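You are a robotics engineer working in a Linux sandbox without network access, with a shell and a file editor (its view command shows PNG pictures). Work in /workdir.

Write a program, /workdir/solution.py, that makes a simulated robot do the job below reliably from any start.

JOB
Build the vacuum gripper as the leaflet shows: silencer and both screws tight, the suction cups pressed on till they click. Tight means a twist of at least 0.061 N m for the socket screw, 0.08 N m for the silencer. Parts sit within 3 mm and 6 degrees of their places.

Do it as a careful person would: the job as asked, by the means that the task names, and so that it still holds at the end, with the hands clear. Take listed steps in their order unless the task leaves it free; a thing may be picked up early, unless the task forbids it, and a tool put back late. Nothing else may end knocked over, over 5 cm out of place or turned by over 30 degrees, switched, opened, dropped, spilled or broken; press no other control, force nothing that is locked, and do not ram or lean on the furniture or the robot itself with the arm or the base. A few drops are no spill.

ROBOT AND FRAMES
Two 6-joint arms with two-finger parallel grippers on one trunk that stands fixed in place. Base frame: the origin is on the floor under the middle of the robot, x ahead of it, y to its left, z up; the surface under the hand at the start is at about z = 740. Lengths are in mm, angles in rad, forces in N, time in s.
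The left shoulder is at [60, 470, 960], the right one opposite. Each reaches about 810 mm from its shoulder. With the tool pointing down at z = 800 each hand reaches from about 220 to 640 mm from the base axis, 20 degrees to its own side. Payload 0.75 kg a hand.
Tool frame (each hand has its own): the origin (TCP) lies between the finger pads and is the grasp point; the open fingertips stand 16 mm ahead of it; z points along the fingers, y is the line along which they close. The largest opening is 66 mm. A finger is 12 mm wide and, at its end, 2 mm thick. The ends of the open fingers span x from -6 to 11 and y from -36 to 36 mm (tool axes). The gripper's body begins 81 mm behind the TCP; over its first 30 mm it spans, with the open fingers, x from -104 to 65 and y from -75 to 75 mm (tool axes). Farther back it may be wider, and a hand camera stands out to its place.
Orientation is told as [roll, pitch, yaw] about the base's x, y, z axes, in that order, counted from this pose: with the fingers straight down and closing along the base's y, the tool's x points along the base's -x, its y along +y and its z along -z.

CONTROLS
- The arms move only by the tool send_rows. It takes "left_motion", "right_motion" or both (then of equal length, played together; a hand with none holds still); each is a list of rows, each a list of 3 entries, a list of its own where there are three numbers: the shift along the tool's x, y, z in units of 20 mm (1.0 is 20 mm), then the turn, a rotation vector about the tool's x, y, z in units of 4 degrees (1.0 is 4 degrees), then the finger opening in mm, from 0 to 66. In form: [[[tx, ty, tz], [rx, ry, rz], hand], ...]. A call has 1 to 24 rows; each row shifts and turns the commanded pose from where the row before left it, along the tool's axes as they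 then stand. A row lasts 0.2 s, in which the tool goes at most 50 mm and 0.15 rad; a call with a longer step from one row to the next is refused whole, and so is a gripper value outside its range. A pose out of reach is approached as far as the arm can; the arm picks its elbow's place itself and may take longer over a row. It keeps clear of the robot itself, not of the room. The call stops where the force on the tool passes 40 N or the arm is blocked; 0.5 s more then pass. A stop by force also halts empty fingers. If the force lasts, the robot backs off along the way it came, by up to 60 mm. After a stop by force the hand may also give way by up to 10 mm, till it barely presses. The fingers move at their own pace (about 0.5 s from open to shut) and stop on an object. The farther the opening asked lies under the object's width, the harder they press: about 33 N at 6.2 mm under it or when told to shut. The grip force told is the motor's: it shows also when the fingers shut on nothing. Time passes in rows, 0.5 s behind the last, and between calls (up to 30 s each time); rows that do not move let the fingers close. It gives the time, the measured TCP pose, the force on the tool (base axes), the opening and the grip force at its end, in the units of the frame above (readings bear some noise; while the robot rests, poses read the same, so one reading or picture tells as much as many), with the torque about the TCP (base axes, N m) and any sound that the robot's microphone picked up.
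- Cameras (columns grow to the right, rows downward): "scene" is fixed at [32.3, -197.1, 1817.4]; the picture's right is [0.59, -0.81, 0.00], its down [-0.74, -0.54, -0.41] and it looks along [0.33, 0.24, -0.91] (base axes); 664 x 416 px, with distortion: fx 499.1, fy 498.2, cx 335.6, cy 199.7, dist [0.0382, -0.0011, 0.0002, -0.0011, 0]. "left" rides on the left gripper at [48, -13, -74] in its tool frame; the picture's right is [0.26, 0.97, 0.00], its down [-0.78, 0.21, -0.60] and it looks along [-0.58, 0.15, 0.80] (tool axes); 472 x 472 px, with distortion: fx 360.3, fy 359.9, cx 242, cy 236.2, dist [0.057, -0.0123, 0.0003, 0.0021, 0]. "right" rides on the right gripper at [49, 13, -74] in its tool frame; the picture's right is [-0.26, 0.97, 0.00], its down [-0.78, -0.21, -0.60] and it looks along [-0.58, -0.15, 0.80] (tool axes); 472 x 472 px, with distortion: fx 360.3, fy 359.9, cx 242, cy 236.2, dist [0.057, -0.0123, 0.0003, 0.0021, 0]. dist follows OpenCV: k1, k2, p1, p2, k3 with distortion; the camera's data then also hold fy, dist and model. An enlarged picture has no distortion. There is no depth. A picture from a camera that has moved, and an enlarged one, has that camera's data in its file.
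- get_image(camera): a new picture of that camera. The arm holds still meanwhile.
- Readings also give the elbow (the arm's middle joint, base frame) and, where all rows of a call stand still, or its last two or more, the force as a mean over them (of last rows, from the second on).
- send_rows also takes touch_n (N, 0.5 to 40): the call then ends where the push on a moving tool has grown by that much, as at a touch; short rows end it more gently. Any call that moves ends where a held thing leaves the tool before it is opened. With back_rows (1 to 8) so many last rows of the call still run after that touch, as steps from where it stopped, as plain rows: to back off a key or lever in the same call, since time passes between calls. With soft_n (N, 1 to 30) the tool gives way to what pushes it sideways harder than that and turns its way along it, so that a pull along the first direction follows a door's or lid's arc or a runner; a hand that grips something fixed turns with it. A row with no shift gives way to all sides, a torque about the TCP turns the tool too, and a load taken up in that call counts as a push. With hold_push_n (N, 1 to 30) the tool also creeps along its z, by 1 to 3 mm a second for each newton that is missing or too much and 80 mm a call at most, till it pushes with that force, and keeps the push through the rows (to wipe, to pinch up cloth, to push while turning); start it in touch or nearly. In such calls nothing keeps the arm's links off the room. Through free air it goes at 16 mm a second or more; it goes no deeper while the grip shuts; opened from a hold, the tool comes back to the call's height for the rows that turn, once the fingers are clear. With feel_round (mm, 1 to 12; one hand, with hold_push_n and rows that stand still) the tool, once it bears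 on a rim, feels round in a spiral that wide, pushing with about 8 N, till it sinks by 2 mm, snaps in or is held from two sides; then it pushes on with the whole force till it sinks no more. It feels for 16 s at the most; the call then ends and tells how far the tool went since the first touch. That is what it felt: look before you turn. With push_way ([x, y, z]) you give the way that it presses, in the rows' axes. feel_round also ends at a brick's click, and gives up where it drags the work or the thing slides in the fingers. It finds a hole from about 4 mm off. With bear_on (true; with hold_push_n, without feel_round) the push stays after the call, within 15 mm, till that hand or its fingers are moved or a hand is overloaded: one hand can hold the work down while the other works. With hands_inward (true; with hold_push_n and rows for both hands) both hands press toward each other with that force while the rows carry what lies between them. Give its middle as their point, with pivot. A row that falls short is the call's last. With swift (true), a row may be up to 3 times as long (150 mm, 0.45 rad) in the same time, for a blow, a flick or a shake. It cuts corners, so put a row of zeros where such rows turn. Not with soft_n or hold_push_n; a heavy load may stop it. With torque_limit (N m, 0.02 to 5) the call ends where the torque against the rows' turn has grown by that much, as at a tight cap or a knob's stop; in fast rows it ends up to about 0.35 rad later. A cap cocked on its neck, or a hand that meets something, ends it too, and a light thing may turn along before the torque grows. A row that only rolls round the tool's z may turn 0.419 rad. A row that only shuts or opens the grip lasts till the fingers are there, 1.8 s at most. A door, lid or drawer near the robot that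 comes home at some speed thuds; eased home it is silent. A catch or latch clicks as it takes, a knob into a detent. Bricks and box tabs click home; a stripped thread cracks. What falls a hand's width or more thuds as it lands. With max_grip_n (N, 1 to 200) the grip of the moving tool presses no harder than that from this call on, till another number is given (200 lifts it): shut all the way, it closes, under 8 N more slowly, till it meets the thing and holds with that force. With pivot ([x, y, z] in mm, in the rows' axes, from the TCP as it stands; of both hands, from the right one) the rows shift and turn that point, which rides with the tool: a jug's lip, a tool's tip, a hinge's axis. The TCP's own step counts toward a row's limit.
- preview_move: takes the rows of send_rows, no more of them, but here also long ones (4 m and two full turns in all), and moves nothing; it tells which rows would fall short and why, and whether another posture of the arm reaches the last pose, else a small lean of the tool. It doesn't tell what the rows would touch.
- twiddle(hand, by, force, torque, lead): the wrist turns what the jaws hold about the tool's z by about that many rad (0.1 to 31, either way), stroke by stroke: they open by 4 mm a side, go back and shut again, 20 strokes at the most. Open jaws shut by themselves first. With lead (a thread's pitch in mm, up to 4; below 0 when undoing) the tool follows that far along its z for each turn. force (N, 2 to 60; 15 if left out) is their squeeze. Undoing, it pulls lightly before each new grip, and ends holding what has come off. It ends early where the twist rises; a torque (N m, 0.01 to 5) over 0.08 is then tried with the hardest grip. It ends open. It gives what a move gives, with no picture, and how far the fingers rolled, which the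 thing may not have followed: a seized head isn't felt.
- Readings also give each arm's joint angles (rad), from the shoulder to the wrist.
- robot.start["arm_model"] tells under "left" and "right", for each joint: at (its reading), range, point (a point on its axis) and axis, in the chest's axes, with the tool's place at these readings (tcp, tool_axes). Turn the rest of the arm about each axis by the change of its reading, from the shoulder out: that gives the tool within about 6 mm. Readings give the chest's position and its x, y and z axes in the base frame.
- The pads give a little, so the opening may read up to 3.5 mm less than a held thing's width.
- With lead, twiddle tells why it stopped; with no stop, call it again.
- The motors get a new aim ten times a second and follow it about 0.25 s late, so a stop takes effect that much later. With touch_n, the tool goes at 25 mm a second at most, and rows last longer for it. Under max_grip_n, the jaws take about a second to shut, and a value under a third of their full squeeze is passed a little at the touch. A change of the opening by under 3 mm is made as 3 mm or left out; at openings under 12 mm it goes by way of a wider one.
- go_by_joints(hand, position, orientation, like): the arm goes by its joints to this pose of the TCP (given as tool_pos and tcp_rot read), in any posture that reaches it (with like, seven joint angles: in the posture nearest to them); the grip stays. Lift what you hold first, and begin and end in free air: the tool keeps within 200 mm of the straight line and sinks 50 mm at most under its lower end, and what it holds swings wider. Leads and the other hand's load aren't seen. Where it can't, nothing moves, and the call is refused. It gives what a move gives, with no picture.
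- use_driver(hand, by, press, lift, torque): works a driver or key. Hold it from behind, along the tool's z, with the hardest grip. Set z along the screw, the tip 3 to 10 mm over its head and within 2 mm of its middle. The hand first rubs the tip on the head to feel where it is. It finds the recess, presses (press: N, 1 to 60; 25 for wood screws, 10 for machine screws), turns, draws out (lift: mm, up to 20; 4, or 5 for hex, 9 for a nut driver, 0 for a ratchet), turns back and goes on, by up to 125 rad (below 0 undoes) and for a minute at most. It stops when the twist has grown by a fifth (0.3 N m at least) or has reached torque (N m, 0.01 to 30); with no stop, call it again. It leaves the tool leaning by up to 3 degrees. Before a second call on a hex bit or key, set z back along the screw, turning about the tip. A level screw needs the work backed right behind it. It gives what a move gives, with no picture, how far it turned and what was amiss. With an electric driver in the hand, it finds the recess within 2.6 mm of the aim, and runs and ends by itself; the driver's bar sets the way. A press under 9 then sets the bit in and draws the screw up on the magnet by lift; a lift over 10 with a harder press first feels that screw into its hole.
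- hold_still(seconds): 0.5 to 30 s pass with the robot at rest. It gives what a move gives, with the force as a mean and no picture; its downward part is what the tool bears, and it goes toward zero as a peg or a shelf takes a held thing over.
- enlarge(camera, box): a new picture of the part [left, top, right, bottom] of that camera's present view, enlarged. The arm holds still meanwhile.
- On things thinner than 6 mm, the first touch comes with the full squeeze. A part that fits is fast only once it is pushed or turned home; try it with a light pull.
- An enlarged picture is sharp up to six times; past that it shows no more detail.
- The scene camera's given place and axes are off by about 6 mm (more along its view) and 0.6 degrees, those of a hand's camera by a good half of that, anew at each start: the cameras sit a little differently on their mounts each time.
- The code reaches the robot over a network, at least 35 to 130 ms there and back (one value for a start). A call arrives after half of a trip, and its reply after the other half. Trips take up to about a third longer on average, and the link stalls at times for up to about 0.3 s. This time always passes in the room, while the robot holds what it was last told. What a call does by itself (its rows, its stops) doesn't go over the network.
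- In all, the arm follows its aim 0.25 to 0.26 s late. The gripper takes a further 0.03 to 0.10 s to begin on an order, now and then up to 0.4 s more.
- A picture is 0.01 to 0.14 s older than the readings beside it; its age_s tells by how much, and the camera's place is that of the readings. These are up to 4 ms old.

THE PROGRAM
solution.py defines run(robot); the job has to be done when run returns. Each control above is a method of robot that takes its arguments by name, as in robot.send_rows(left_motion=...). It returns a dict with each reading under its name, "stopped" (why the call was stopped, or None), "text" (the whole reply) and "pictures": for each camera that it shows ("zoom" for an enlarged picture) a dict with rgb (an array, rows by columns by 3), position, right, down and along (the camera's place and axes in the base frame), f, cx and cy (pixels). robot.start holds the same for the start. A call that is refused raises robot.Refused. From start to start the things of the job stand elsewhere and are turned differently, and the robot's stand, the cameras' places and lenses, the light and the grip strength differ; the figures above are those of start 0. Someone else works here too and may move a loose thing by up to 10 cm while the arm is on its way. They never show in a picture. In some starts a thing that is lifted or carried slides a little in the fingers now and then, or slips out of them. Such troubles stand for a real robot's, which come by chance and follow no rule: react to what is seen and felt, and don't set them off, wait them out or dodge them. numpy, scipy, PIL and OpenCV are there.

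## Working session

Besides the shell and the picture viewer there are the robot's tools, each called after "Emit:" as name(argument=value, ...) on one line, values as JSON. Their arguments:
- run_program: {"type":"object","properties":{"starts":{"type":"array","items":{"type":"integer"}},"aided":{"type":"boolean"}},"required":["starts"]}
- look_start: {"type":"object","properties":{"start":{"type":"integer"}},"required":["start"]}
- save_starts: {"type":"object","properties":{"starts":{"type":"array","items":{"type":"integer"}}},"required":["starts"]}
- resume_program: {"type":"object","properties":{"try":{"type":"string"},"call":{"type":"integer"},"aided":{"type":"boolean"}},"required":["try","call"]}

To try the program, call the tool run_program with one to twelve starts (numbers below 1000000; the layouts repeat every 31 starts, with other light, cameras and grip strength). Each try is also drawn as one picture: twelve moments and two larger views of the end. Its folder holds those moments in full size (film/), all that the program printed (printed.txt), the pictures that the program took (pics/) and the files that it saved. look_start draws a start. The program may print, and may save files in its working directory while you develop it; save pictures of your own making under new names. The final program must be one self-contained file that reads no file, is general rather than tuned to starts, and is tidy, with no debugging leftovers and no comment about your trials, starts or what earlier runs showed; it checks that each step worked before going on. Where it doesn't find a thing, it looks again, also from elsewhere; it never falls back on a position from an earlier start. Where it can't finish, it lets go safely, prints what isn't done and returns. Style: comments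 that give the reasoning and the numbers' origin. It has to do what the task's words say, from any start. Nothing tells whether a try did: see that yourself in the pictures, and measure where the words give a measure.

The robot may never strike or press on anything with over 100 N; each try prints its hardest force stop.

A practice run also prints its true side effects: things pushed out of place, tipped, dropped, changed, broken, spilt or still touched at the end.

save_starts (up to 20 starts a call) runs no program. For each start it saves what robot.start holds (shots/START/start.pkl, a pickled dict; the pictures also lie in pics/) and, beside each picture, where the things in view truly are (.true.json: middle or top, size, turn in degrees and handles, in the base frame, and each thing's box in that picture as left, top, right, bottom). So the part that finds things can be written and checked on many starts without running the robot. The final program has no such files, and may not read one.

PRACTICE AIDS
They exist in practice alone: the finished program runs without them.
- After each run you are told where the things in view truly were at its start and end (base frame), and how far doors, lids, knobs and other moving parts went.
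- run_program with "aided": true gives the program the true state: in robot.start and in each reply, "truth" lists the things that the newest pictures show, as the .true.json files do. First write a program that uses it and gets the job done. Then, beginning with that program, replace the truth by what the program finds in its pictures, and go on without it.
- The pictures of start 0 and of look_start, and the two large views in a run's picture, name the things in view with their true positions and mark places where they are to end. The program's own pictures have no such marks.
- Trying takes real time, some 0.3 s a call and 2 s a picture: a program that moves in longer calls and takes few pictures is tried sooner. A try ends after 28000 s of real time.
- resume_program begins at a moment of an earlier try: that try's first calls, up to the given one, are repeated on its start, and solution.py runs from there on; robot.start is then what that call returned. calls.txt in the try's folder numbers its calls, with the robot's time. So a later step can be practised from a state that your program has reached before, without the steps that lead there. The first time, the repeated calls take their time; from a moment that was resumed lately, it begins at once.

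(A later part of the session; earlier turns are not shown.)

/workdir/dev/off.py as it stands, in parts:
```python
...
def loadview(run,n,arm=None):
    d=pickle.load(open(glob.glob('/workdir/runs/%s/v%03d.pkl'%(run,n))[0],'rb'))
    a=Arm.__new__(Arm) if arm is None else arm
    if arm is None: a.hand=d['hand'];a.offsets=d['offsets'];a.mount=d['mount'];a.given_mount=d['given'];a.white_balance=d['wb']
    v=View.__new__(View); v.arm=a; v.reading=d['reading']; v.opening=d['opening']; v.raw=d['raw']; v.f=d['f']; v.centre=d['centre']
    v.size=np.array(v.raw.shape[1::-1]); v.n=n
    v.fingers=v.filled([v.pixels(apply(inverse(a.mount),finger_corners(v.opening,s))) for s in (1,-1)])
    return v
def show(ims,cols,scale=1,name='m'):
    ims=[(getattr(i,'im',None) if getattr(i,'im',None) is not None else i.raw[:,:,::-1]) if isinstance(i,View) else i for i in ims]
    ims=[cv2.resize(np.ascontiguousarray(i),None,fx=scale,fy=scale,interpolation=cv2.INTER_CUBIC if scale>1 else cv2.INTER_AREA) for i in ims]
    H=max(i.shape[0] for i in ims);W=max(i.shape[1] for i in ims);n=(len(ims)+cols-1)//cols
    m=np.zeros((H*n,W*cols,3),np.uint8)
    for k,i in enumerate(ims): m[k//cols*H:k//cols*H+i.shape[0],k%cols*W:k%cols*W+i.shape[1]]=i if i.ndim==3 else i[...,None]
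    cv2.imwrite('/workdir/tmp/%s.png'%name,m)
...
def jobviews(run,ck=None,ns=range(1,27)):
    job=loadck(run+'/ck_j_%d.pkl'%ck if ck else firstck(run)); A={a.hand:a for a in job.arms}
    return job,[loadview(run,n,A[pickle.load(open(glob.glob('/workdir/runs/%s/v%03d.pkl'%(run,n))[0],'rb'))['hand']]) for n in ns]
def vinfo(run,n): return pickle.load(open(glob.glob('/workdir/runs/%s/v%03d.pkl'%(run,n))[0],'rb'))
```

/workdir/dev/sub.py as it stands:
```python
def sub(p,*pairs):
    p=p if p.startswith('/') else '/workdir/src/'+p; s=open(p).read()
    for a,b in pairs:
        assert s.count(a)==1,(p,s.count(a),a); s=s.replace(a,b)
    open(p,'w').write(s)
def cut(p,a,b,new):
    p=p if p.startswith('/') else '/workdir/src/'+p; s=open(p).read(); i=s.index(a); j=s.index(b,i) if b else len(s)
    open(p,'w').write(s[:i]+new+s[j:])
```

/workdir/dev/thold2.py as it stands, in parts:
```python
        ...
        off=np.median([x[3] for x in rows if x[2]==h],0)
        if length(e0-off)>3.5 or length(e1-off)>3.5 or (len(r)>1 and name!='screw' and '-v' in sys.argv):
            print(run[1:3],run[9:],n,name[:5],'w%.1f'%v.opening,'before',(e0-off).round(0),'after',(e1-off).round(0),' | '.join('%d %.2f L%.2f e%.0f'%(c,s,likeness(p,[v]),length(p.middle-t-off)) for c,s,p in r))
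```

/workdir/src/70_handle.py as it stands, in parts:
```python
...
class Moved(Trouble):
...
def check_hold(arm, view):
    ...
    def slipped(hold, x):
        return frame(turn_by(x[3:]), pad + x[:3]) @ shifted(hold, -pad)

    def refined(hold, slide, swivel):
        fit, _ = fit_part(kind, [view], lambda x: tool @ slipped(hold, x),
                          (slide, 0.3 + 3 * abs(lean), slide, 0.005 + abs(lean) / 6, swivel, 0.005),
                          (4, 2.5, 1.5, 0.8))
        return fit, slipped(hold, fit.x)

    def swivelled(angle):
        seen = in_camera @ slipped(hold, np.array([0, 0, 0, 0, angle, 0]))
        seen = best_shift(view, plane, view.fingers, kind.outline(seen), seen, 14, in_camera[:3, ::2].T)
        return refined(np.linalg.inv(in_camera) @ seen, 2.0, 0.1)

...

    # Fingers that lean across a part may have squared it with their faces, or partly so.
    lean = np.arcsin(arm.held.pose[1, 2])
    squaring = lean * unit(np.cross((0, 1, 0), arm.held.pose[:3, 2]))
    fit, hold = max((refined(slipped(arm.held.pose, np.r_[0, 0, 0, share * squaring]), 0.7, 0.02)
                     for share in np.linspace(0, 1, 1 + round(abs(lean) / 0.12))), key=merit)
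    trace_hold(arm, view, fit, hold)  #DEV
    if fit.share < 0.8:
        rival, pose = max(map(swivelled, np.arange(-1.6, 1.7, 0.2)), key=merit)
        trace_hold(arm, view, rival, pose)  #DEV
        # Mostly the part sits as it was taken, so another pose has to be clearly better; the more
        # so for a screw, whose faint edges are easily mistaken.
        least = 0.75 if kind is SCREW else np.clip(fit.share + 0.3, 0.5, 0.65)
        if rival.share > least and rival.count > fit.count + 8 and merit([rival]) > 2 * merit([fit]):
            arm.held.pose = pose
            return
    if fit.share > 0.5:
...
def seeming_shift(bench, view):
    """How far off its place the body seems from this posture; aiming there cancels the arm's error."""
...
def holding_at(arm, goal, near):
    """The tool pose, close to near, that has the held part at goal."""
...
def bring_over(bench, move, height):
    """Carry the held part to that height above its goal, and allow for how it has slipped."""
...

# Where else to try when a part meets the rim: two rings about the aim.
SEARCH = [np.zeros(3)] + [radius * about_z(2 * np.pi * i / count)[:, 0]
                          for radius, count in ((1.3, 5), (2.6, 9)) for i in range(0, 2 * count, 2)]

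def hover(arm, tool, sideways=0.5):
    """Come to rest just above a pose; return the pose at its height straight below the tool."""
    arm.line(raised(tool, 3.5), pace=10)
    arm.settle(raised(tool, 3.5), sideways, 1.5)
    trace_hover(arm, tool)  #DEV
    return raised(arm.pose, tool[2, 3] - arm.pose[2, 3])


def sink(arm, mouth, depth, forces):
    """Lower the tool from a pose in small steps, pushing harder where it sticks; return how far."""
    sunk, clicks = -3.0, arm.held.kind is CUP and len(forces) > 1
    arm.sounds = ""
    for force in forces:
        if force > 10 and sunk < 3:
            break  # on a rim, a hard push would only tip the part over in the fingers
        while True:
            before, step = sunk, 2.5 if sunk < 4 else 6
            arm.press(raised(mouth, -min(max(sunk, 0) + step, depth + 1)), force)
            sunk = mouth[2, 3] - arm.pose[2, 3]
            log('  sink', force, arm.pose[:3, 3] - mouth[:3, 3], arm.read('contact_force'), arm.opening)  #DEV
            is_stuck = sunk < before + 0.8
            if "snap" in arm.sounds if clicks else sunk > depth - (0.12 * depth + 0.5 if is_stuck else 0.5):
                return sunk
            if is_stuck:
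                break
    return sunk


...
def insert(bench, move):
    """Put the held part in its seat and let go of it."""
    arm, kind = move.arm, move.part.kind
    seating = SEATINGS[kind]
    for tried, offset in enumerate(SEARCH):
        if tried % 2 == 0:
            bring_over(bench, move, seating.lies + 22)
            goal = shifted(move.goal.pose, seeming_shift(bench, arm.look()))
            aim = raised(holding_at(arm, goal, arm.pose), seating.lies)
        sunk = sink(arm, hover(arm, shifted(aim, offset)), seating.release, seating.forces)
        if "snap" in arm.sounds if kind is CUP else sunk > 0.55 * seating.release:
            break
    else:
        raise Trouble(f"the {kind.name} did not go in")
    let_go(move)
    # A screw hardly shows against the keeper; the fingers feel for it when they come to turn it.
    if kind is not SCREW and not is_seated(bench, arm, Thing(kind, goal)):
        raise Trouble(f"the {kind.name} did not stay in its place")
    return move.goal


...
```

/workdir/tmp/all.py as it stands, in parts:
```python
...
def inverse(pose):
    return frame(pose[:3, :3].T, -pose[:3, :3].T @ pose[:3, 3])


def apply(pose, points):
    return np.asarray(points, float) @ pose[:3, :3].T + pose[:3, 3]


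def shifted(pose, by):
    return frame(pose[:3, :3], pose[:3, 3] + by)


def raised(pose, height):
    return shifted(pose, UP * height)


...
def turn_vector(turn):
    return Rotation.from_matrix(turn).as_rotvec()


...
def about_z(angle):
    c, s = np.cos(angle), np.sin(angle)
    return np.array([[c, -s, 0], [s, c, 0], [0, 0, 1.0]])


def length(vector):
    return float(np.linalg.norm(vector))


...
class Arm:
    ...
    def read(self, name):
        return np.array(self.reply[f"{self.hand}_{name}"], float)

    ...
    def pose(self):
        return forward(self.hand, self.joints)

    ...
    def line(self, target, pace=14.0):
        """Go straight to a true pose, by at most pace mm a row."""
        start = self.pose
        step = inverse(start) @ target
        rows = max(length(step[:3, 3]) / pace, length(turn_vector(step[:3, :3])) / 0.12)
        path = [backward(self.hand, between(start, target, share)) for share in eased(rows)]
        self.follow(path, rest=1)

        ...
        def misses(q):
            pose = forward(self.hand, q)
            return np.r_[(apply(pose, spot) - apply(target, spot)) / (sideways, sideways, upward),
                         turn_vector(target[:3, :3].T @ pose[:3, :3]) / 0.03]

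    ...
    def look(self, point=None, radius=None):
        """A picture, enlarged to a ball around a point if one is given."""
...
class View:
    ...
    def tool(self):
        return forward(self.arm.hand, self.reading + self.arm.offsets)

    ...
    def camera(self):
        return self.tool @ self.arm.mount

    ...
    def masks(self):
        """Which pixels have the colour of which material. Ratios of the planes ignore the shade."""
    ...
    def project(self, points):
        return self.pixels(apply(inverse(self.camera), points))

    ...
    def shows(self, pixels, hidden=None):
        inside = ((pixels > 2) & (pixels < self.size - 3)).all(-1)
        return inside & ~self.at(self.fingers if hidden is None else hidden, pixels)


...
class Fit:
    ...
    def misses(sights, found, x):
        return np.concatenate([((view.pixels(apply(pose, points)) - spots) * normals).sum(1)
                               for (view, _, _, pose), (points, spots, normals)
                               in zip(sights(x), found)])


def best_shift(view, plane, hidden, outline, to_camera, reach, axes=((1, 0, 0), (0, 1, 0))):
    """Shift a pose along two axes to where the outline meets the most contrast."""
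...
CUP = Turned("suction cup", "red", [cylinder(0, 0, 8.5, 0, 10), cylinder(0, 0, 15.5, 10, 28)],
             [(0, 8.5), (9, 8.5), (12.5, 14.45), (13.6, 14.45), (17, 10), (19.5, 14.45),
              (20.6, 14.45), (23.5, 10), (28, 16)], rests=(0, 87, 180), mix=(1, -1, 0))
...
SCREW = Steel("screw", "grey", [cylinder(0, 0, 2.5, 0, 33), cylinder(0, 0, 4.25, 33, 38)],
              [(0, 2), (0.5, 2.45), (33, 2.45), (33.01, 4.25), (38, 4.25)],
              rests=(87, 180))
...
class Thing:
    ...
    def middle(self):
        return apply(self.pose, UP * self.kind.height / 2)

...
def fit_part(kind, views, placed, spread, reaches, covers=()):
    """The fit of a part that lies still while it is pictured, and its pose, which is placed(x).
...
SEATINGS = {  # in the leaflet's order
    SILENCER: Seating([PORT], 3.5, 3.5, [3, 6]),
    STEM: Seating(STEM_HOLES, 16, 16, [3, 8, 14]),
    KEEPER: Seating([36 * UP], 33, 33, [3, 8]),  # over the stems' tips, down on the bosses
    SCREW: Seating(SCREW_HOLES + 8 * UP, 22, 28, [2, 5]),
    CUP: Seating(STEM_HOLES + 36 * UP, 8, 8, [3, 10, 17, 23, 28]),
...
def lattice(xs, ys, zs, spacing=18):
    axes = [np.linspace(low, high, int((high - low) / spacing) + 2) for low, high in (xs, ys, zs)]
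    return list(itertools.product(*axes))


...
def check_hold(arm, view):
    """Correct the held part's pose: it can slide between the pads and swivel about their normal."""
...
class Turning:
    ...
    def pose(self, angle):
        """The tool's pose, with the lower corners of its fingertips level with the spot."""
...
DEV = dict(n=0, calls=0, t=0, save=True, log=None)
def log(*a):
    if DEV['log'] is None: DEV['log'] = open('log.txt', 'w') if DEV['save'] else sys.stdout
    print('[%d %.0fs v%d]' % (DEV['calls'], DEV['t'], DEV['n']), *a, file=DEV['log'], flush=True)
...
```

```bash
cd /workdir; cat src/60_plan.py
```

```text
# ---------------------------------------------------------------------------------------------
# Choosing an arm and a grasp. The body stands at the edge of both arms' reach, so the hand often
# has to lean; some parts must be set down on the way and taken up anew.
# ---------------------------------------------------------------------------------------------

PAD_X = sum(TIP_X) / 2  # the middle of the fingers
STAND_OFF = 45.0        # how far the hand stands back from a part, and how far it lifts one
FULL_STRETCH = 597.0    # beyond this the elbow is too straight for fine moves
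RELAY_COST = 4.0
# The robot's platform and shoulders, with the margin that the robot itself keeps from them.
TRUNK = Kind("trunk", None, [box(0, 0, 186, 700, 0, 833)]
             + [cylinder(*shoulder(hand)[:2], radius, 0, top) for hand in SIDE
                for radius, top in ((108, 900), (90, 1000))])


def lattice(xs, ys, zs, spacing=18):
    axes = [np.linspace(low, high, int((high - low) / spacing) + 2) for low, high in (xs, ys, zs)]
    return list(itertools.product(*axes))


@functools.lru_cache(None)
def hand_points(opening):
    """Points all over the hand, in the tool's axes: fingers, rail, both cameras, wrist."""
    points = (lattice((-30, 18), (-75, 75), (-95, -78)) + lattice((47, 64), (-21, 21), (-91, -75))
              + [(x, y, z) for x, z in ((-34, -81), (-35, -89), (-45, -96)) for y in (-16, -5, 5, 16)]
              + lattice((-105, -55), (-24, 24), (-140, -98), 30)
              + lattice((-25, 25), (-25, 25), (-225, -115), 30))
    for up in (0, 4, 9, 15, 21, 27, 33, 39, 45, 51, 57, 63, 69, 85):
        spread = 0.4 * min(up, 69)
        xs = np.linspace(TIP_X[0] - spread, TIP_X[1] + spread, int(spread / 5) + 2)
        points += [(x, side * (opening / 2 + y), TIP - up) for x in xs for side in (1, -1)
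                   for y in (SPLAY * min(up, 69), min(1 + 0.42 * up, 26))]
    return np.array(points)


def backed(tool, by=STAND_OFF):
    """The hand comes and goes halfway between along its fingers and straight down."""
    return shifted(tool, by * unit(UP - tool[:3, 2]))


class Grasp:
    """A way to hold a part: a spot of it lies between the fingers, depth behind their tips.

    The hand tilts about its closing line and leans across it. Open, it leaves room mm in all.
    """

    def __init__(self, spot, heading, tilt, width, depth=0.0, aside=0.0, room=16, cost=0.0, lean=0.0):
        turn = tool_turn(heading, tilt) @ turn_by((lean, 0, 0))
        pad = (PAD_X + aside * np.sin(2 * tilt), 0, TIP - depth)
        slope = abs(turn[2, 1])  # of the closing line; the higher finger has to get a grip, too
        self.tool = frame(turn, spot - UP * slope * width / 2 - turn @ pad)  # in the part's axes
        self.width, self.cost = width, cost
        self.opening = round((width + room) / np.sqrt(1 - slope**2))

    def is_firm(self, arm):
        """Whether the opening is that of the part; pads and rubber give a little."""
        return 0.6 * self.width < arm.opening < self.width + 3


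TILTS = np.radians(np.arange(-144, 145, 8))


def round_grasps(kind, height, width, **options):
    """Grasps of a round part at each tilt at which no collar of it is in the way."""
    pad = [(x, width / 2 + SPLAY * depth, TIP - depth) for depth in np.arange(-1, 40, 1.5)
           for x in np.linspace(TIP_X[0] - FLARE * depth - 1, TIP_X[1] + FLARE * depth + 1, 20)]
    grasps = [Grasp(UP * height, 0, tilt, width, **options) for tilt in TILTS]
    return [grasp for grasp in grasps if Thing(kind, inverse(grasp.tool)).distances(pad).min() > -0.7]


def pinches(height, width):
    """Grasps of a standing part by its very top, with barely open fingers."""
    return [Grasp(UP * height, 0, tilt, width, depth=2.5, aside=3, room=7, cost=5 * abs(lean), lean=lean)
            for lean in (0, 0.15, -0.15, 0.3, -0.3, 0.45, -0.45) for tilt in np.linspace(-1.2, 1.2, 41)]


def keeper_grasps():
    """By the spine, or less firmly by a crossbar; the fingertips stay above its underside."""
    grasps = []
    for tilt in TILTS[abs(TILTS) < 1.3]:
        z = 1.5 + 5 * abs(np.sin(tilt))
        grasps += [Grasp((12 * np.sin(tilt), 0, z), 0, tilt, 30)]
        grasps += [Grasp((x, -24 * np.sign(tilt + 0.01), z), np.pi / 2, tilt, 26, cost=2.0)
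                   for x in (52, -52)]
    return [grasp for grasp in grasps if Thing(KEEPER, inverse(grasp.tool)).distances(
        hand_points(grasp.opening)).min() > 2]


# Leaning fingers reach a part that lies low on the mat with their lower corners only.
LOW = dict(depth=4, aside=-2)
GRASPS = {
    SILENCER: round_grasps(SILENCER, 28, 19, depth=8) + round_grasps(SILENCER, 28, 19, cost=2, **LOW),
    STEM: (round_grasps(STEM, 31, 12.5, depth=8) + round_grasps(STEM, 31, 12.5, cost=2, **LOW)
           + round_grasps(STEM, 38, 12.5, cost=4, **LOW) + round_grasps(STEM, 7, 11.7, cost=5, **LOW)),
    KEEPER: keeper_grasps(),
    SCREW: (round_grasps(SCREW, 35.5, 8.5, depth=4.5)
            + round_grasps(SCREW, 35.5, 8.5, depth=1.7, aside=-2, cost=5)),
    CUP: round_grasps(CUP, 17, 30, depth=9) + round_grasps(CUP, 19, 30, cost=4, **LOW),
}
# These are too weak for fitting a part, but get it out from close behind the body.
PINCHES = {SILENCER: pinches(37, 19), STEM: pinches(40, 12.5), CUP: pinches(27, 31)}


def posture_cost(hand, tool, limit=FULL_STRETCH):
    """Grows as the arm nears its full stretch or its wrist gets straight; endless out of reach."""
    reach = stretch(hand, tool)
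    if not 170 < reach < limit:
        return np.inf
    q = backward(hand, tool)
    if (q < JOINT_LOW).any() or (q > JOINT_HIGH).any():
        return np.inf
    strains = np.maximum([(reach - 545) / 35, (reach - 583) / 6, (0.65 - q[4]) / 0.25], 0)
    return strains @ strains + 0.2 * q[3]**2 + 0.04 * q[5]**2


def gaps(arm, tool, points, things):
    """The least distance of some points, in the tool's axes, from the table and from each thing."""
    # Far from the fingertips the hand's place is less sure.
    doubt = 0.03 * np.maximum(np.linalg.norm(points, axis=1) - 30, 0)
    points = apply(tool, points)
    # The robot keeps clear of itself by its readings, which are off.
    as_read = tool @ inverse(forward(arm.hand, backward(arm.hand, tool) - arm.offsets))
    things = things + [Thing(TRUNK, as_read), Thing(TRUNK, frame(place=(-15, 0, -15)))]
    near = [thing for thing in things if thing.distances(points[::17]).min() < 70]
    return np.array([(points[:, 2] - TABLE - doubt).min()]
                    + [(thing.distances(points) - doubt).min() for thing in near])


def best_reach(arm, hold, opening, part, things, spins=32):
    """The cost and the tool's pose for the best turn, about a part's axis, of a hold on it."""
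    spins = np.linspace(0, 2 * np.pi, 2 if part.kind is KEEPER else spins, endpoint=False)
    tools = [part.pose @ frame(about_z(spin)) @ hold for spin in spins]
    ways = [(posture_cost(arm.hand, tool) + 0.75 * np.arccos(min(-tool[2, 2], 1)) ** 2, tool)
            for tool in tools if abs(tool[2, 1]) < 0.15 + abs(hold[2, 1]) and tool[2, 2] < -0.25]
    best = np.inf, None
    for cost, tool in sorted(ways, key=first):
        if cost >= best[0]:
            break
        ends = backed(tool), raised(tool, STAND_OFF)
        if things[0].distances(apply(tool, hand_points(opening))).min() < 0:
            continue  # the body; this quick test spares most of the slow ones
        if any(np.isinf(posture_cost(arm.hand, end, FULL_STRETCH + 3)) for end in ends):
            continue
        steps = [share * (inverse(tool) @ end)[:3, 3] for end in ends for share in (0.4, 1)]
        swept = np.concatenate([hand_points(opening) + step for step in [0] + steps])
        best = min(best, (cost + crowding(gaps(arm, tool, swept, things)), tool), key=first)
    return best


def crowding(clear):
    """A cost that grows as these gaps narrow."""
    if clear.min() < 0.3:
        return np.inf
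    return (1.5 * np.maximum(1 - clear / 14, 0) ** 2 + np.maximum(1 - clear / 4, 0)).sum()


class Station:
    """A place that a part is taken from or brought to."""

    def __init__(self, part, things, spins=32):
        @functools.cache
        def reach(arm, grasp):
            return best_reach(arm, grasp.tool, grasp.opening, part, things, spins)

        self.part, self.reach = part, reach

    def hardship(self, arms, grasps=None):
        move = Move(arms, self, self, grasps)
        return (move.cost + move.grasp.cost) / 2 if move.grasp else np.inf


class Move:
    """The cheapest way to carry a part between two stations in one grasp."""

    def __init__(self, arms, source, goal, grasps=None):
        self.part, self.goal, self.cost, self.grasp = source.part, goal.part, np.inf, None
        for grasp, arm in itertools.product(grasps or GRASPS[self.part.kind], arms):
            cost = grasp.cost
            for station in (source, goal):
                cost += station.reach(arm, grasp)[0] if cost < self.cost else 0
            if cost < self.cost:
                self.cost, self.arm, self.grasp = cost, arm, grasp
                self.pick, self.put = source.reach(arm, grasp)[1], goal.reach(arm, grasp)[1]

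    def aim_at(self, bench, goals):
        """Choose anew among some goals, the first ones first, with the part as it now sits in the hand."""
        hold, least = inverse(self.arm.held.pose), np.inf
        for goal in goals:
            cost, put = best_reach(self.arm, hold, self.grasp.opening, goal, bench.besides(goal))
            if cost < least - 2:
                least, self.goal, self.put = cost, goal, put
        if np.isinf(least):
            raise Trouble(f"the {self.part.kind.name} sits askew in the fingers")


def free_places(bench, radius, count):
    """Places on the bare mat with room around them, the nearest to the body first."""
    room = CELL * ndimage.distance_transform_edt(np.pad(bench.mat > 0, 1))[1:-1:10, 1:-1:10]
    places = np.c_[PLAN[::10, ::10][room > radius], np.full((room > radius).sum(), TABLE + 4)]
    places = places[np.min([thing.distances(places) for thing in bench.things], 0) > radius + 12]
    chosen = []
    for place in sorted(places, key=lambda place: length(place[:2] - bench.body.pose[:2, 3] * (0.8, 0.5))):
        if place[0] > 250 and len(chosen) < count and all(length(place - other) > 55 for other in chosen):
            chosen.append(place)
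    return chosen


def standing_stops(bench, kind):
    """A part as it might be set down the right way up. A screw stands only in one of its holes."""
    if kind is SCREW:
        return [seat for seat in bench.free_seats(SCREW) if bench.besides(seat) == bench.things]
    if kind is KEEPER:
        poses = [frame(about_z(yaw), (*place[:2], TABLE))
                 for place in free_places(bench, 50, 10) for yaw in np.arange(0, np.pi, np.pi / 6)]
        way_down = np.concatenate([kind.edges[:, 0] + UP * z for z in range(0, 100, 20)])
        return [Thing(kind, pose) for pose in poses
                if all(thing.distances(apply(pose, way_down)).min() > 12 for thing in bench.things)]
    return [Thing(kind, kind.resting(0, 0, place, TABLE)) for place in free_places(bench, 30, 10)]


def lying_stops(bench, kind):
    """A round part as it might be laid on its side, to be taken up anew from another direction."""
    tilts = [] if kind is KEEPER else kind.rests[np.sin(kind.rests) > 0.5]
    return [Thing(kind, kind.resting(tilt, yaw, place, TABLE)) for tilt in tilts
            for place in free_places(bench, 45, 6) for yaw in np.arange(0, 2 * np.pi, np.pi / 6)]


def hanging_stops(bench, arm):
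    """A held part as it might be lowered just as it hangs, to fall over when it is let go."""
    points = np.r_[arm.held.points, hand_points(OPEN) + 2 * UP]
    stops = []
    for place in free_places(bench, 50, 10):
        turn = tool_turn(bearing(place - shoulder(arm.hand)), 0.3)
        tool = frame(turn, (*place[:2], TABLE - (points @ turn[2]).min()))
        stops.append(Thing(arm.held.kind, tool @ arm.held.pose))
    return stops


def best_way(arms, source, goal, stages, enough):
    """The whole cost and the first move of the best way with at most one stop from each stage."""
    move = Move(arms, source, goal)
    best = move.cost, move
    for stage, stops in reversed(list(enumerate(stages))):
        for stop in stops:
            if best[0] < enough + RELAY_COST * (len(stages) - stage):
                break
            move = Move(arms, source, stop)
            if move.cost + RELAY_COST < best[0]:
                rest, _ = best_way(arms, stop, goal, stages[stage + 1:], enough)
                best = min(best, (move.cost + RELAY_COST + rest, move), key=first)
    return best


def freeing_move(arms, bench, kinds):
    """A move into the open for a part that the hand could hardly take once its turn has come."""
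    built = []
    for kind in SEATINGS:
        built += bench.free_seats(kind)
        for part in bench.loose(kind) if kind in kinds and kind in PINCHES else []:
            things = bench.besides(part)
            if abs(part.pose[2, 2] - 1) > 0.1 or Station(part, things + built).hardship(arms) < 6.5:
                continue
            source = Station(part, things, spins=128)
            grasps = sorted(PINCHES[kind], key=lambda grasp: source.hardship(arms, [grasp]))[:4]
            stops = [Station(stop, things) for stop in standing_stops(bench, kind)]
            moves = [(Move(arms, source, stop, grasps), stop.hardship(arms)) for stop in stops]
            cost, move = min(((move.cost + later, move) for move, later in moves if later < 4),
                             key=first, default=(np.inf, None))
            log('freeing', kind.name, part.middle, cost, move and move.grasp and move.grasp.tool[2, 1])  #DEV
            if np.isfinite(cost):
                trace_move(move, cost, [])  #DEV
                return move
    return None


def next_move(arms, bench, seats):
    """The move that brings a loose part to one of these free seats, or on its way there."""
    kind = seats[0].kind
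    if not bench.loose(kind):
        raise Trouble(f"no {kind.name} is to be seen")
    # Once the stems stand in the body, they bar the way to what is behind it.
    if move := freeing_move(arms, bench, SEATINGS if len(bench.fitted) < 2 else [kind]):
        return move
    sources, goals = ([Station(part, bench.besides(part)) for part in parts]
                      for parts in (bench.loose(kind), seats))
    hardship = {station: station.hardship(arms) for station in sources + goals}
    costs = [[min(Move(arms, source, goal).cost, 20) for goal in goals] for source in sources]
    pairs = [(sources[i], goals[j]) for i, j in zip(*linear_sum_assignment(costs))]
    # What has fallen on the body comes first, then the hardest seat, while few parts are in the way.
    pairs.sort(key=lambda pair: (pair[0].part.middle[2] < BODY_TOP, -hardship[pair[1]]))
    for source, goal in pairs:
        least = hardship[source] + hardship[goal]
        if np.isinf(least):
            continue
        is_upright = source.part.pose[2, 2] > 0.9 and kind is not SCREW
        stages = [[Station(stop, bench.besides(source.part)) for stop in stops(bench, kind)]
                  for stops in (lying_stops, standing_stops)[int(is_upright):]]
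        cost, move = best_way(arms, source, goal, stages, least + 3)
        if np.isfinite(cost):
            trace_move(move, cost, seats)  #DEV
            return move
    raise Trouble(f"there is no way to bring a {kind.name} to its place")
```

```bash
cd /workdir; cat dev/sub.py; cat > tmp/e1.py <<'EOF'
exec(open('/workdir/dev/sub.py').read())
sub('70_handle.py',
('''        seen = in_camera @ slipped(hold, np.array([0, 0, 0, 0, angle, 0]))
        seen = best_shift(''','''        turned = slipped(hold, np.array([0, 0, 0, 0, angle, 0]))
        if kind is SCREW:
            return refined(turned, 1.0, 0.05)  # its small head cannot slide far without falling out
        seen = in_camera @ turned
        seen = best_shift('''),
('''map(swivelled, np.arange(-1.6, 1.7, 0.2))''','''map(swivelled, np.linspace(-1.6, 1.6, 17) * (0.35 if kind is SCREW else 1))'''))
EOF
python3 tmp/e1.py; sed -i "s/(len(r)>1 and name!='screw' and '-v' in sys.argv)/(len(r)>1 and '-v' in sys.argv)/" dev/thold2.py; export OMP_NUM_THREADS=1; time python3 dev/thold2.py -v '030_start37'
```

```text
def sub(p,*pairs):
    p=p if p.startswith('/') else '/workdir/src/'+p; s=open(p).read()
    for a,b in pairs:
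        assert s.count(a)==1,(p,s.count(a),a); s=s.replace(a,b)
    open(p,'w').write(s)
def cut(p,a,b,new):
    p=p if p.startswith('/') else '/workdir/src/'+p; s=open(p).read(); i=s.index(a); j=s.index(b,i) if b else len(s)
    open(p,'w').write(s[:i]+new+s[j:])
30 37 62 screw w7.0 before [ 0. -1.  2.] after [ 0. -0.  2.] 22 0.71 L0.24 e2 | 23 0.74 L0.24 e2
30 37 64 screw w7.0 before [ 0.  1. -0.] after [-1. -1.  1.] 17 0.52 L0.29 e1 | 28 0.76 L0.29 e1
30 37 65 screw w7.0 before [ 4.  3. -0.] after [ 4.  3. -0.] 37 0.88 L0.27 e5
30 37 66 screw w7.0 before [3. 2. 0.] after [3. 2. 1.] 36 0.88 L0.54 e4
real	0m1.524s
user	0m1.320s
sys	0m0.096s
```

```bash
cd /workdir; cat > tmp/t30.py <<'EOF'
exec(open('/workdir/dev/off.py').read())
import re
K={k.name:k for k in SEATINGS}
R={}
def trace_hold(arm,view,fit,hold): R['r']+=[(fit.count,fit.share,Thing(arm.held.kind,view.tool@hold))]
run='030_start37'
pose0=vinfo(run,64)['held'][1]
ims=[]
for n in (62,64,65,66):
    v=loadview(run,n); a=v.arm; I=vinfo(run,n)
    a.reply={a.hand+'_grip_width':v.opening}; a.held=Thing(SCREW,pose0); R['r']=[]
    m0=apply(v.tool,a.held.middle)
    T=min([t for t in I['truth'] if t['name']=='socket screw'],key=lambda t:length(t['centre']-m0))
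    check_hold(a,v)
    print(n,T['centre'],T['tilt'],[(c,round(s,2),p.middle.round(1),round(np.degrees(np.arccos(p.pose[2,2])))) for c,s,p in R['r']])
    v.im=None; fit_part(SCREW,[v],lambda x:v.tool@a.held.pose,(1e-3,),(0.8,)); ims.append(v)
show(ims,4,0.8)
EOF
export OMP_NUM_THREADS=1; python3 tmp/t30.py
```

```text
62 [394.0, -25.0, 851.0] 1 [(23, np.float64(0.74), array([397.1, -27.2, 852.5]), 1), (23, np.float64(0.74), array([397.2, -27.2, 852.6]), 1)]
64 [395.0, -28.0, 855.0] 9 [(17, np.float64(0.52), array([398.5, -29.2, 854.9]), 0), (28, np.float64(0.76), array([397.5, -30.3, 855.3]), 8)]
65 [394.0, -28.0, 882.0] 9 [(27, np.float64(0.75), array([397.2, -31.4, 882.1]), 4), (35, np.float64(0.95), array([397.3, -31.2, 883. ]), 7)]
66 [527.0, -37.0, 784.0] 1 [(12, np.float64(0.38), array([530.2, -39.7, 784.5]), 9), (37, np.float64(1.0), array([529. , -40.6, 784.9]), 1)]
```

View /workdir/tmp/m.png

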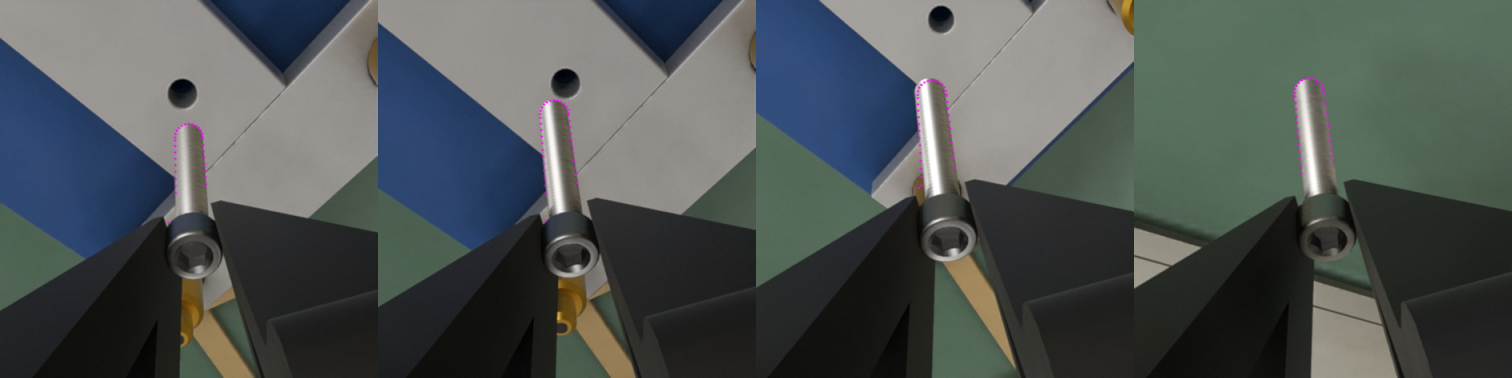

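```bash
cd /workdir; cat > dev/thold3.py <<'EOF'
# screws only: the first fit and the rival, by their swivel
exec(open('/workdir/dev/off.py').read())
import re
trace_fit=lambda *a:None
R={}
def trace_hold(arm,view,fit,hold): R['r']+=[(fit.count,fit.share,hold)]
for run in sys.argv[1:]:
  for d in sorted(glob.glob('/workdir/runs/'+run)):
    run=os.path.basename(d); out=[]
    for n in sorted({int(m[1]) for l in open(d+'/log.txt') if (m:=re.match(r'\[\d+ \d+s v(\d+)\] hold',l))}):
        I=vinfo(run,n); name,pose=I['held']
        if name!='screw': continue
        v=loadview(run,n); a=v.arm
        a.reply={a.hand+'_grip_width':v.opening}; a.held=Thing(SCREW,pose); m0=apply(v.tool,a.held.middle); R['r']=[]
        T=[t for t in I['truth'] if t['name']=='socket screw']
        if not T: continue
        t=min(T,key=lambda t:length(t['centre']-m0)); check_hold(a,v)
        tilt=lambda p:np.degrees(np.arccos(min((v.tool@p)[2,2],1)))
        sw=lambda p:np.degrees(turn_vector((p@inverse(pose))[:3,:3])[1])
        if len(R['r'])>1 and abs(sw(R['r'][1][2])-sw(R['r'][0][2]))>2 or abs(tilt(a.held.pose)-t['tilt'])>2.5:
            print(run[1:3],run[9:],n,'true',t['tilt'],'got %.0f'%tilt(a.held.pose),' | '.join('%d %.2f %.0fdeg'%(c,s,sw(p)) for c,s,p in R['r']))
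EOF
export OMP_NUM_THREADS=1; time python3 dev/thold3.py '028*' '029*' '030*'
```

```text
28 1 67 true 0 got 1 6 0.60 0deg | 11 1.00 7deg
28 10 91 true 3 got 1 24 0.60 0deg | 14 0.78 -23deg
28 11 67 true 2 got 1 31 0.79 1deg | 39 0.75 15deg
29 22 65 true 0 got 0 27 0.79 -1deg | 32 0.74 7deg
29 28 72 true 1 got 1 7 0.78 0deg | 10 1.00 5deg
29 5 66 true 0 got 1 3 0.75 -0deg | 3 0.75 24deg
30 37 64 true 9 got 8 17 0.52 0deg | 28 0.76 8deg
30 37 65 true 9 got 29 37 0.88 -0deg
30 37 66 true 1 got 19 36 0.88 -0deg
30 46 66 true 1 got 1 2 0.50 0deg | 4 0.80 -28deg
30 47 62 true 2 got 1 29 0.66 -1deg | 32 0.76 -3deg
30 54 62 true 1 got 0 17 0.49 0deg | 12 0.80 -21deg
30 57 66 true 0 got 1 26 0.70 -1deg | 32 0.76 9deg
30 61 65 true 4 got 0 6 0.50 0deg | 9 0.82 4deg
30 61 69 true 87 got 87 3 0.75 -0deg | 3 1.00 -4deg
30 61 72 true 1 got 1 7 0.64 0deg | 9 0.82 6deg
real	0m10.889s
user	0m10.259s
sys	0m0.405s
```

```bash
cd /workdir; grep -n "kind is SCREW" src/70_handle.py; cat > tmp/t31.py <<'EOF'
import glob,re,os,numpy as np
# every hover+sink of a screw into a hole
for d in sorted(glob.glob('/workdir/runs/0[23][890]_*')):
    if not os.path.exists(d+'/log.txt'): continue
    kind=None; cur=None; rows=[]
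    for l in open(d+'/log.txt'):
        if '] MOVE' in l: kind=l.split('MOVE ')[1].split()[0]; cur=None
        if 'tighten' in l: kind=None
        if kind!='screw': continue
        if '] hover' in l: cur=[l.split('hover')[1].strip()]; rows.append(cur)
        m=re.search(r'sink (\d+) \[(.*?)\] \[(.*?)\]',l)
        if m and cur is not None:
            p=np.array(m[2].split(),float); F=np.array(m[3].split(),float); cur.append((int(m[1]),p,F))
    for r in rows:
        if len(r)>1 and (any(x[0]>2 for x in r[1:]) or r[-1][1][2]>-12):
            print(os.path.basename(d)[1:3],os.path.basename(d)[9:],r[0],' '.join('%d:(%.1f %.1f|%.1f F%.0f)'%(f,*p,F[2]) for f,p,F in r[1:]))
EOF
python3 tmp/t31.py | cut -c1-260
```

```text
57:    score = 1 if kind is SCREW else likeness(found, [view])
126:        if kind is SCREW:
142:        rival, pose = max(map(swivelled, np.linspace(-1.6, 1.6, 17) * (0.35 if kind is SCREW else 1)), key=merit)
146:        least = 0.75 if kind is SCREW else np.clip(fit.share + 0.3, 0.5, 0.65)
288:    stands_in_hole = move.part.kind is SCREW and move.goal.pose[2, 2] > 0.999
29 2 [0.34 0.65 2.72] 2:(1.6 1.8|1.9 F11) 2:(1.6 1.8|1.9 F10) 5:(1.5 1.7|1.8 F13)
29 30 [ 0.06 -0.12  3.72] 2:(0.7 0.7|1.3 F6) 2:(0.7 0.9|1.3 F7)
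29 30 [0.34 0.36 4.13] 2:(0.7 0.4|1.4 F8) 2:(0.8 0.7|1.4 F7)
30 37 [ 0.77 -0.35  3.67] 2:(1.2 1.7|1.0 F12) 2:(1.3 2.0|0.9 F13) 5:(0.7 2.2|0.7 F15)
30 37 [ 0.25 -0.91  3.24] 2:(-0.1 0.4|0.7 F7) 2:(-0.0 0.5|0.7 F7) 5:(0.7 1.7|0.4 F13)
30 37 [0.76 0.64 5.07] 2:(0.7 0.6|-0.2 F9) 2:(0.7 0.6|-0.1 F8)
30 54 [-0.19 -0.13  5.41] 2:(0.8 0.9|-0.2 F8) 2:(0.8 0.9|-0.3 F10) 5:(0.9 1.3|-0.8 F9)
30 55 [-0.74  0.1   2.81] 2:(2.7 1.1|1.7 F12) 2:(2.8 1.1|1.7 F13) 5:(2.8 0.9|1.7 F11)
30 61 [-0.57 -0.03  3.43] 2:(0.4 0.2|1.3 F7) 2:(0.5 0.5|1.3 F6)
30 61 [ 0.25 -0.83  3.82] 2:(0.9 -1.3|-1.1 F8) 2:(1.1 -1.2|-1.1 F9) 5:(1.1 -0.7|-1.3 F11)
30 61 [0.21 1.01 4.29] 2:(0.1 1.4|1.2 F5) 2:(0.1 1.4|1.2 F6)
30 61 [-0.62  0.26  3.02] 2:(-0.2 -1.7|-0.3 F10) 2:(-0.2 -1.7|-0.3 F10) 5:(0.0 -1.8|-0.3 F10)
```

```bash
cd /workdir; grep -n "SEARCH" src/*.py; cat > tmp/e2.py <<'EOF'
exec(open('/workdir/dev/sub.py').read())
cut('70_handle.py','# Where else to try when a part meets the rim','def hover(','''
def likeliest_offset(misses):
    """How far beside the aim a hole most likely is, after a part has met its rim at these offsets.

    The aim is good to about 1 mm, and a part slips in from about as far.
    """
    offsets = np.array(lattice((-4, 4), (-4, 4), (0, 0), 0.251))
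    odds = 1 / (2 + (offsets**2).sum(1)) ** 2
    for miss in misses:
        odds *= 1 - 0.9 * np.exp(-((offsets - miss)[:, :2] ** 2).sum(1) / 2)
    return offsets[odds.argmax()]


''')
sub('70_handle.py',
('''    for tried, offset in enumerate(SEARCH):
        if tried % 2 == 0:
            bring_over(bench, move, seating.lies + 22)
            goal = shifted(move.goal.pose, seeming_shift(bench, arm.look()))
            aim = raised(holding_at(arm, goal, arm.pose), seating.lies)
        sunk = sink(arm, hover(arm, shifted(aim, offset)), seating.release, seating.forces)
        if "snap" in arm.sounds if kind is CUP else sunk > 0.55 * seating.release:
            break
''','''    for _ in range(15):
        bring_over(bench, move, seating.lies + 22)
        goal = shifted(move.goal.pose, seeming_shift(bench, arm.look()))
        aim = raised(holding_at(arm, goal, arm.pose), seating.lies)
        mouth = hover(arm, shifted(aim, likeliest_offset(misses)))
        sunk = sink(arm, mouth, seating.release, seating.forces)
        if "snap" in arm.sounds if kind is CUP else sunk > 0.55 * seating.release:
            break
        misses.append((arm.pose @ arm.held.pose - goal)[:3, 3])
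        log('MISS', misses[-1])  #DEV
        arm.line(raised(arm.pose, max(sunk, 0) + 8))
'''),
('''    seating = SEATINGS[kind]
    for _ in range(15)''','''    seating, misses = SEATINGS[kind], []
    for _ in range(15)'''),
('''        if force > 10 and sunk < 3:''','''        if sunk < 3 and force > (2 if arm.held.kind is SCREW else 10):'''))
EOF
grep -q "likeliest_offset" src/70_handle.py || python3 tmp/e2.py; sed -n 216,240p src/70_handle.py; cat > tmp/t32.py <<'EOF'
exec(open('/workdir/dev/off.py').read())
rng=np.random.default_rng(0)
print(likeliest_offset([]),likeliest_offset([np.array([1.6,1.8,28])]),likeliest_offset([np.array([.8,.9,28])]),likeliest_offset([np.array([.1,.2,28])]))
for R in (0,1,2,3,4):
    N=[]
    for k in range(100):
        h=R*about_z(rng.uniform(0,7))[:,0]; M=[]
        for i in range(15):
            p=likeliest_offset(M)+rng.normal(0,.7,3)*(1,1,0)
            if length(p-h)<1.5: break
            M.append(p)
        N.append(len(M))
    print(R,np.mean(N),np.mean(np.array(N)==15))
EOF
OMP_NUM_THREADS=1 python3 tmp/t32.py
```

```text
src/70_handle.py:222:SEARCH = [np.zeros(3)] + [radius * about_z(2 * np.pi * i / count)[:, 0]
src/70_handle.py:270:    for tried, offset in enumerate(SEARCH):

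# ---------------------------------------------------------------------------------------------
# Fitting a part
# ---------------------------------------------------------------------------------------------


def likeliest_offset(misses):
    """How far beside the aim a hole most likely is, after a part has met its rim at these offsets.

    The aim is good to about 1 mm, and a part slips in from about as far.
    """
    offsets = np.array(lattice((-4, 4), (-4, 4), (0, 0), 0.251))
    odds = 1 / (2 + (offsets**2).sum(1)) ** 2
    for miss in misses:
        odds *= 1 - 0.9 * np.exp(-((offsets - miss)[:, :2] ** 2).sum(1) / 2)
    return offsets[odds.argmax()]


def hover(arm, tool, sideways=0.5):
    """Come to rest just above a pose; return the pose at its height straight below the tool."""
    arm.line(raised(tool, 3.5), pace=10)
    arm.settle(raised(tool, 3.5), sideways, 1.5)
    trace_hover(arm, tool)  #DEV
    return raised(arm.pose, tool[2, 3] - arm.pose[2, 3])

[0. 0. 0.] [0. 0. 0.] [-0.25 -0.25  0.  ] [-0.25 -0.75  0.  ]
0 0.09 0.0
1 0.42 0.0
2 2.6 0.0
3 8.0 0.04
4 13.46 0.66
```

```bash
cd /workdir; ls runs/030_start37/ck_j_* | sed 's/.*ck_j_//' | sort -n | tr '\n' ' '; echo; grep -n "TROUBLE\|checkpoint\|candidate" runs/030_start37/log.txt | tail -22 | cut -c1-150; ls runs/029_start30/ck_j_* | sed 's/.*ck_j_//' | sort -n | tr '\n' ' '; grep -n "TROUBLE\|checkpoint\|candidate screw" runs/029_start30/log.txt | sed -n 8,30p | cut -c1-150
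```

```text
57.pkl 78.pkl 149.pkl 174.pkl 199.pkl 218.pkl 242.pkl 273.pkl 320.pkl 378.pkl 446.pkl 510.pkl 572.pkl 634.pkl 697.pkl 762.pkl 829.pkl 894.pkl 957.pkl 
1017:[1012 1711s v372]   candidate screw [529.98 -39.14 759.06] -1.0 0.35180130267390286
1018:[1012 1711s v372]   candidate screw [ 187.74 -167.63  743.51] 0.052335956242943966 0.37421298612510767
1019:[1012 1711s v372]   candidate screw [529.3  -39.91 759.07] -1.0 0.30382646339330227
1020:[1012 1711s v372]   candidate screw [354.17 -54.73 743.47] 0.052335956242943966 0.35987566590327313
1021:[1012 1711s v372]   candidate screw [ 404.9  -136.42  743.47] 0.052335956242943966 0.2903954514983414
1022:[1012 1711s v372]   candidate screw [ 421.23 -277.45  743.51] 0.052335956242943966 0.08760234112363496
1023:[1012 1711s v372]   candidate screw [529.11 -41.49 759.13] -1.0 0.29237611072715836
1024:[1012 1711s v372]   candidate screw [528.69 -40.79 759.07] -1.0 0.238997610057128
1025:[1012 1711s v372]   candidate screw [ 422.06 -169.93  758.94] -1.0 0.27877660049614034
1026:[1012 1711s v372]   candidate screw [ 402.79 -121.85  820.43] -1.0 0.272991964922657
1027:[1012 1711s v372]   candidate screw [ 774.03 -168.31  743.5 ] 0.052335956242943966 0.3180565848630975
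1028:[1012 1711s v372]   candidate screw [ 452.89 -153.41  743.55] 0.052335956242943966 0.2622920929613077
1029:[1012 1711s v372]   candidate screw [530.27 -39.19 759.06] -1.0 0.39098683145376056
1030:[1012 1711s v372]   candidate screw [ 428.85 -278.65  743.51] 0.052335956242943966 0.011626120358514725
1031:[1012 1711s v372]   candidate screw [529.18 -41.54 759.13] -1.0 0.3063009996355339
1032:[1012 1711s v372]   candidate screw [ 764.1  -167.49  743.53] 0.052335956242943966 0.3374572396205933
1033:[1012 1711s v372]   candidate screw [ 363.82 -126.82  743.41] 0.052335956242943966 0.18904687802193643
1034:[1012 1711s v372]   candidate screw [ 400.03 -187.87  759.02] -1.0 0.06822582271123791
1035:[1012 1711s v372]   candidate screw [532.35 -43.07 758.98] -1.0 0.4865356445297603
1036:[1012 1711s v372]   candidate screw [547.41 -17.91 743.48] 0.052335956242943966 0.07144984679778904
1037:[1012 1711s v372]   candidate screw [529.88 -39.2  759.05] -1.0 0.33984507357016214
1042:[1020 1751s v374] TROUBLE the fingers missed the screw
57.pkl 79.pkl 240.pkl 260.pkl 286.pkl 308.pkl 330.pkl 356.pkl 379.pkl 383.pkl 395.pkl 471.pkl 496.pkl 497.pkl 552.pkl 606.pkl 660.pkl 714.pkl 768.pkl 822.pkl 876.pkl 930.pkl 984.pkl 1038.pkl 180:[356 572s v59] checkpoint j
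189:[379 619s v62] checkpoint j
191:[383 634s v64]   candidate screw [485.7   78.87 743.48] 0.052335956242943966 0.2637013502779984
192:[383 634s v64]   candidate screw [553.13 120.9  743.54] 0.052335956242943966 0.5786848072562358
193:[383 634s v64]   candidate screw [691.64 379.91 743.52] 0.052335956242943966 0.6887173528109782
194:[383 634s v64] TROUBLE something has been moved
195:[383 634s v64] checkpoint j
202:[393 658s v66] TROUBLE stopped in row 5 (right hand): the held thing left the tool; the commanded pose is now the measured one
203:[395 662s v66] checkpoint j
214:[451 738s v92]   candidate screw [495.06  79.45 743.33] 0.052335956242943966 0.5869611264825532
215:[451 738s v92]   candidate screw [494.81  80.97 743.22] 0.052335956242943966 0.6477914463149624
216:[451 738s v92]   candidate screw [505.18 151.44 743.58] 0.052335956242943966 0.4427370665411628
217:[451 738s v92]   candidate screw [517.21 113.1  743.54] 0.052335956242943966 0.16413658029209655
218:[451 738s v92]   candidate screw [493.86  86.04 743.39] 0.052335956242943966 0.38988156657227363
219:[451 738s v92]   candidate screw [505.15 149.64 743.59] 0.052335956242943966 0.45246555385820475
220:[451 738s v92]   candidate screw [494.85  80.87 743.23] 0.052335956242943966 0.6003600221905675
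221:[451 738s v92]   candidate screw [509.01 132.79 743.5 ] 0.052335956242943966 0.36154270610101014
222:[451 738s v92]   candidate screw [494.77  81.07 743.21] 0.052335956242943966 0.633605051593179
223:[451 738s v92]   candidate screw [503.87 145.3  743.53] 0.052335956242943966 0.36661939448158104
224:[451 738s v92]   candidate screw [561.29  95.05 743.46] 0.052335956242943966 0.34836177335222845
225:[451 738s v92]   candidate screw [550.29  51.79 743.49] 0.052335956242943966 0.21218255340950135
226:[451 738s v92]   candidate screw [557.43  47.56 759.07] -1.0 0.30548204880977314
227:[451 738s v92]   candidate screw [560.99  90.39 743.43] 0.052335956242943966 0.32638387385944445
```

```bash
cd /workdir; cat > tmp/t33.py <<'EOF'
exec(open('/workdir/dev/off.py').read())
ims=[]
for run,ck,ns,p in (('029_start30',497,range(100,126),None),('030_start37',320,range(67,93),(530,-40,759))):
    job,V=jobviews(run,ck,ns)
    T=[t for v in V for t in vinfo(run,v.n)['truth'] if t['name']=='socket screw']
    print({(tuple(t['centre']),t['tilt']) for t in T})
    p=np.array(p or [t['centre'] for t in T if t['centre'][2]<750][0],float)
    W=sorted([v for v in V if v.shows(v.project(p))],key=lambda v:length(v.camera[:3,3]-p))[:6]
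    rows=[[],[]]
    for v in W:
        c=v.project(p).astype(int); r=45
        im=v.raw[:,:,::-1]; m=np.zeros_like(im); m[v.masks['grey']]=(255,255,255); m[v.masks['white']&~v.masks['grey']]=(0,255,255); m[v.masks['mat']]=(0,120,0); m[v.masks['wood']]=(0,80,160)
        for row,x in zip(rows,(im,m)):
            x=np.pad(x,((r,r),(r,r),(0,0))); row.append(x[c[1]:c[1]+2*r,c[0]:c[0]+2*r])
    for row in rows: ims+=row+[np.zeros((90,90,3),np.uint8)]*(6-len(row))
show(ims,6,2.3)
EOF
OMP_NUM_THREADS=1 python3 tmp/t33.py
```

```text
{((545.0, 174.0, 804.0), 0), ((491.0, 82.0, 743.0), 87)}
{((529.0, -37.0, 759.0), 0), ((488.0, -304.0, 763.0), 0)}
```

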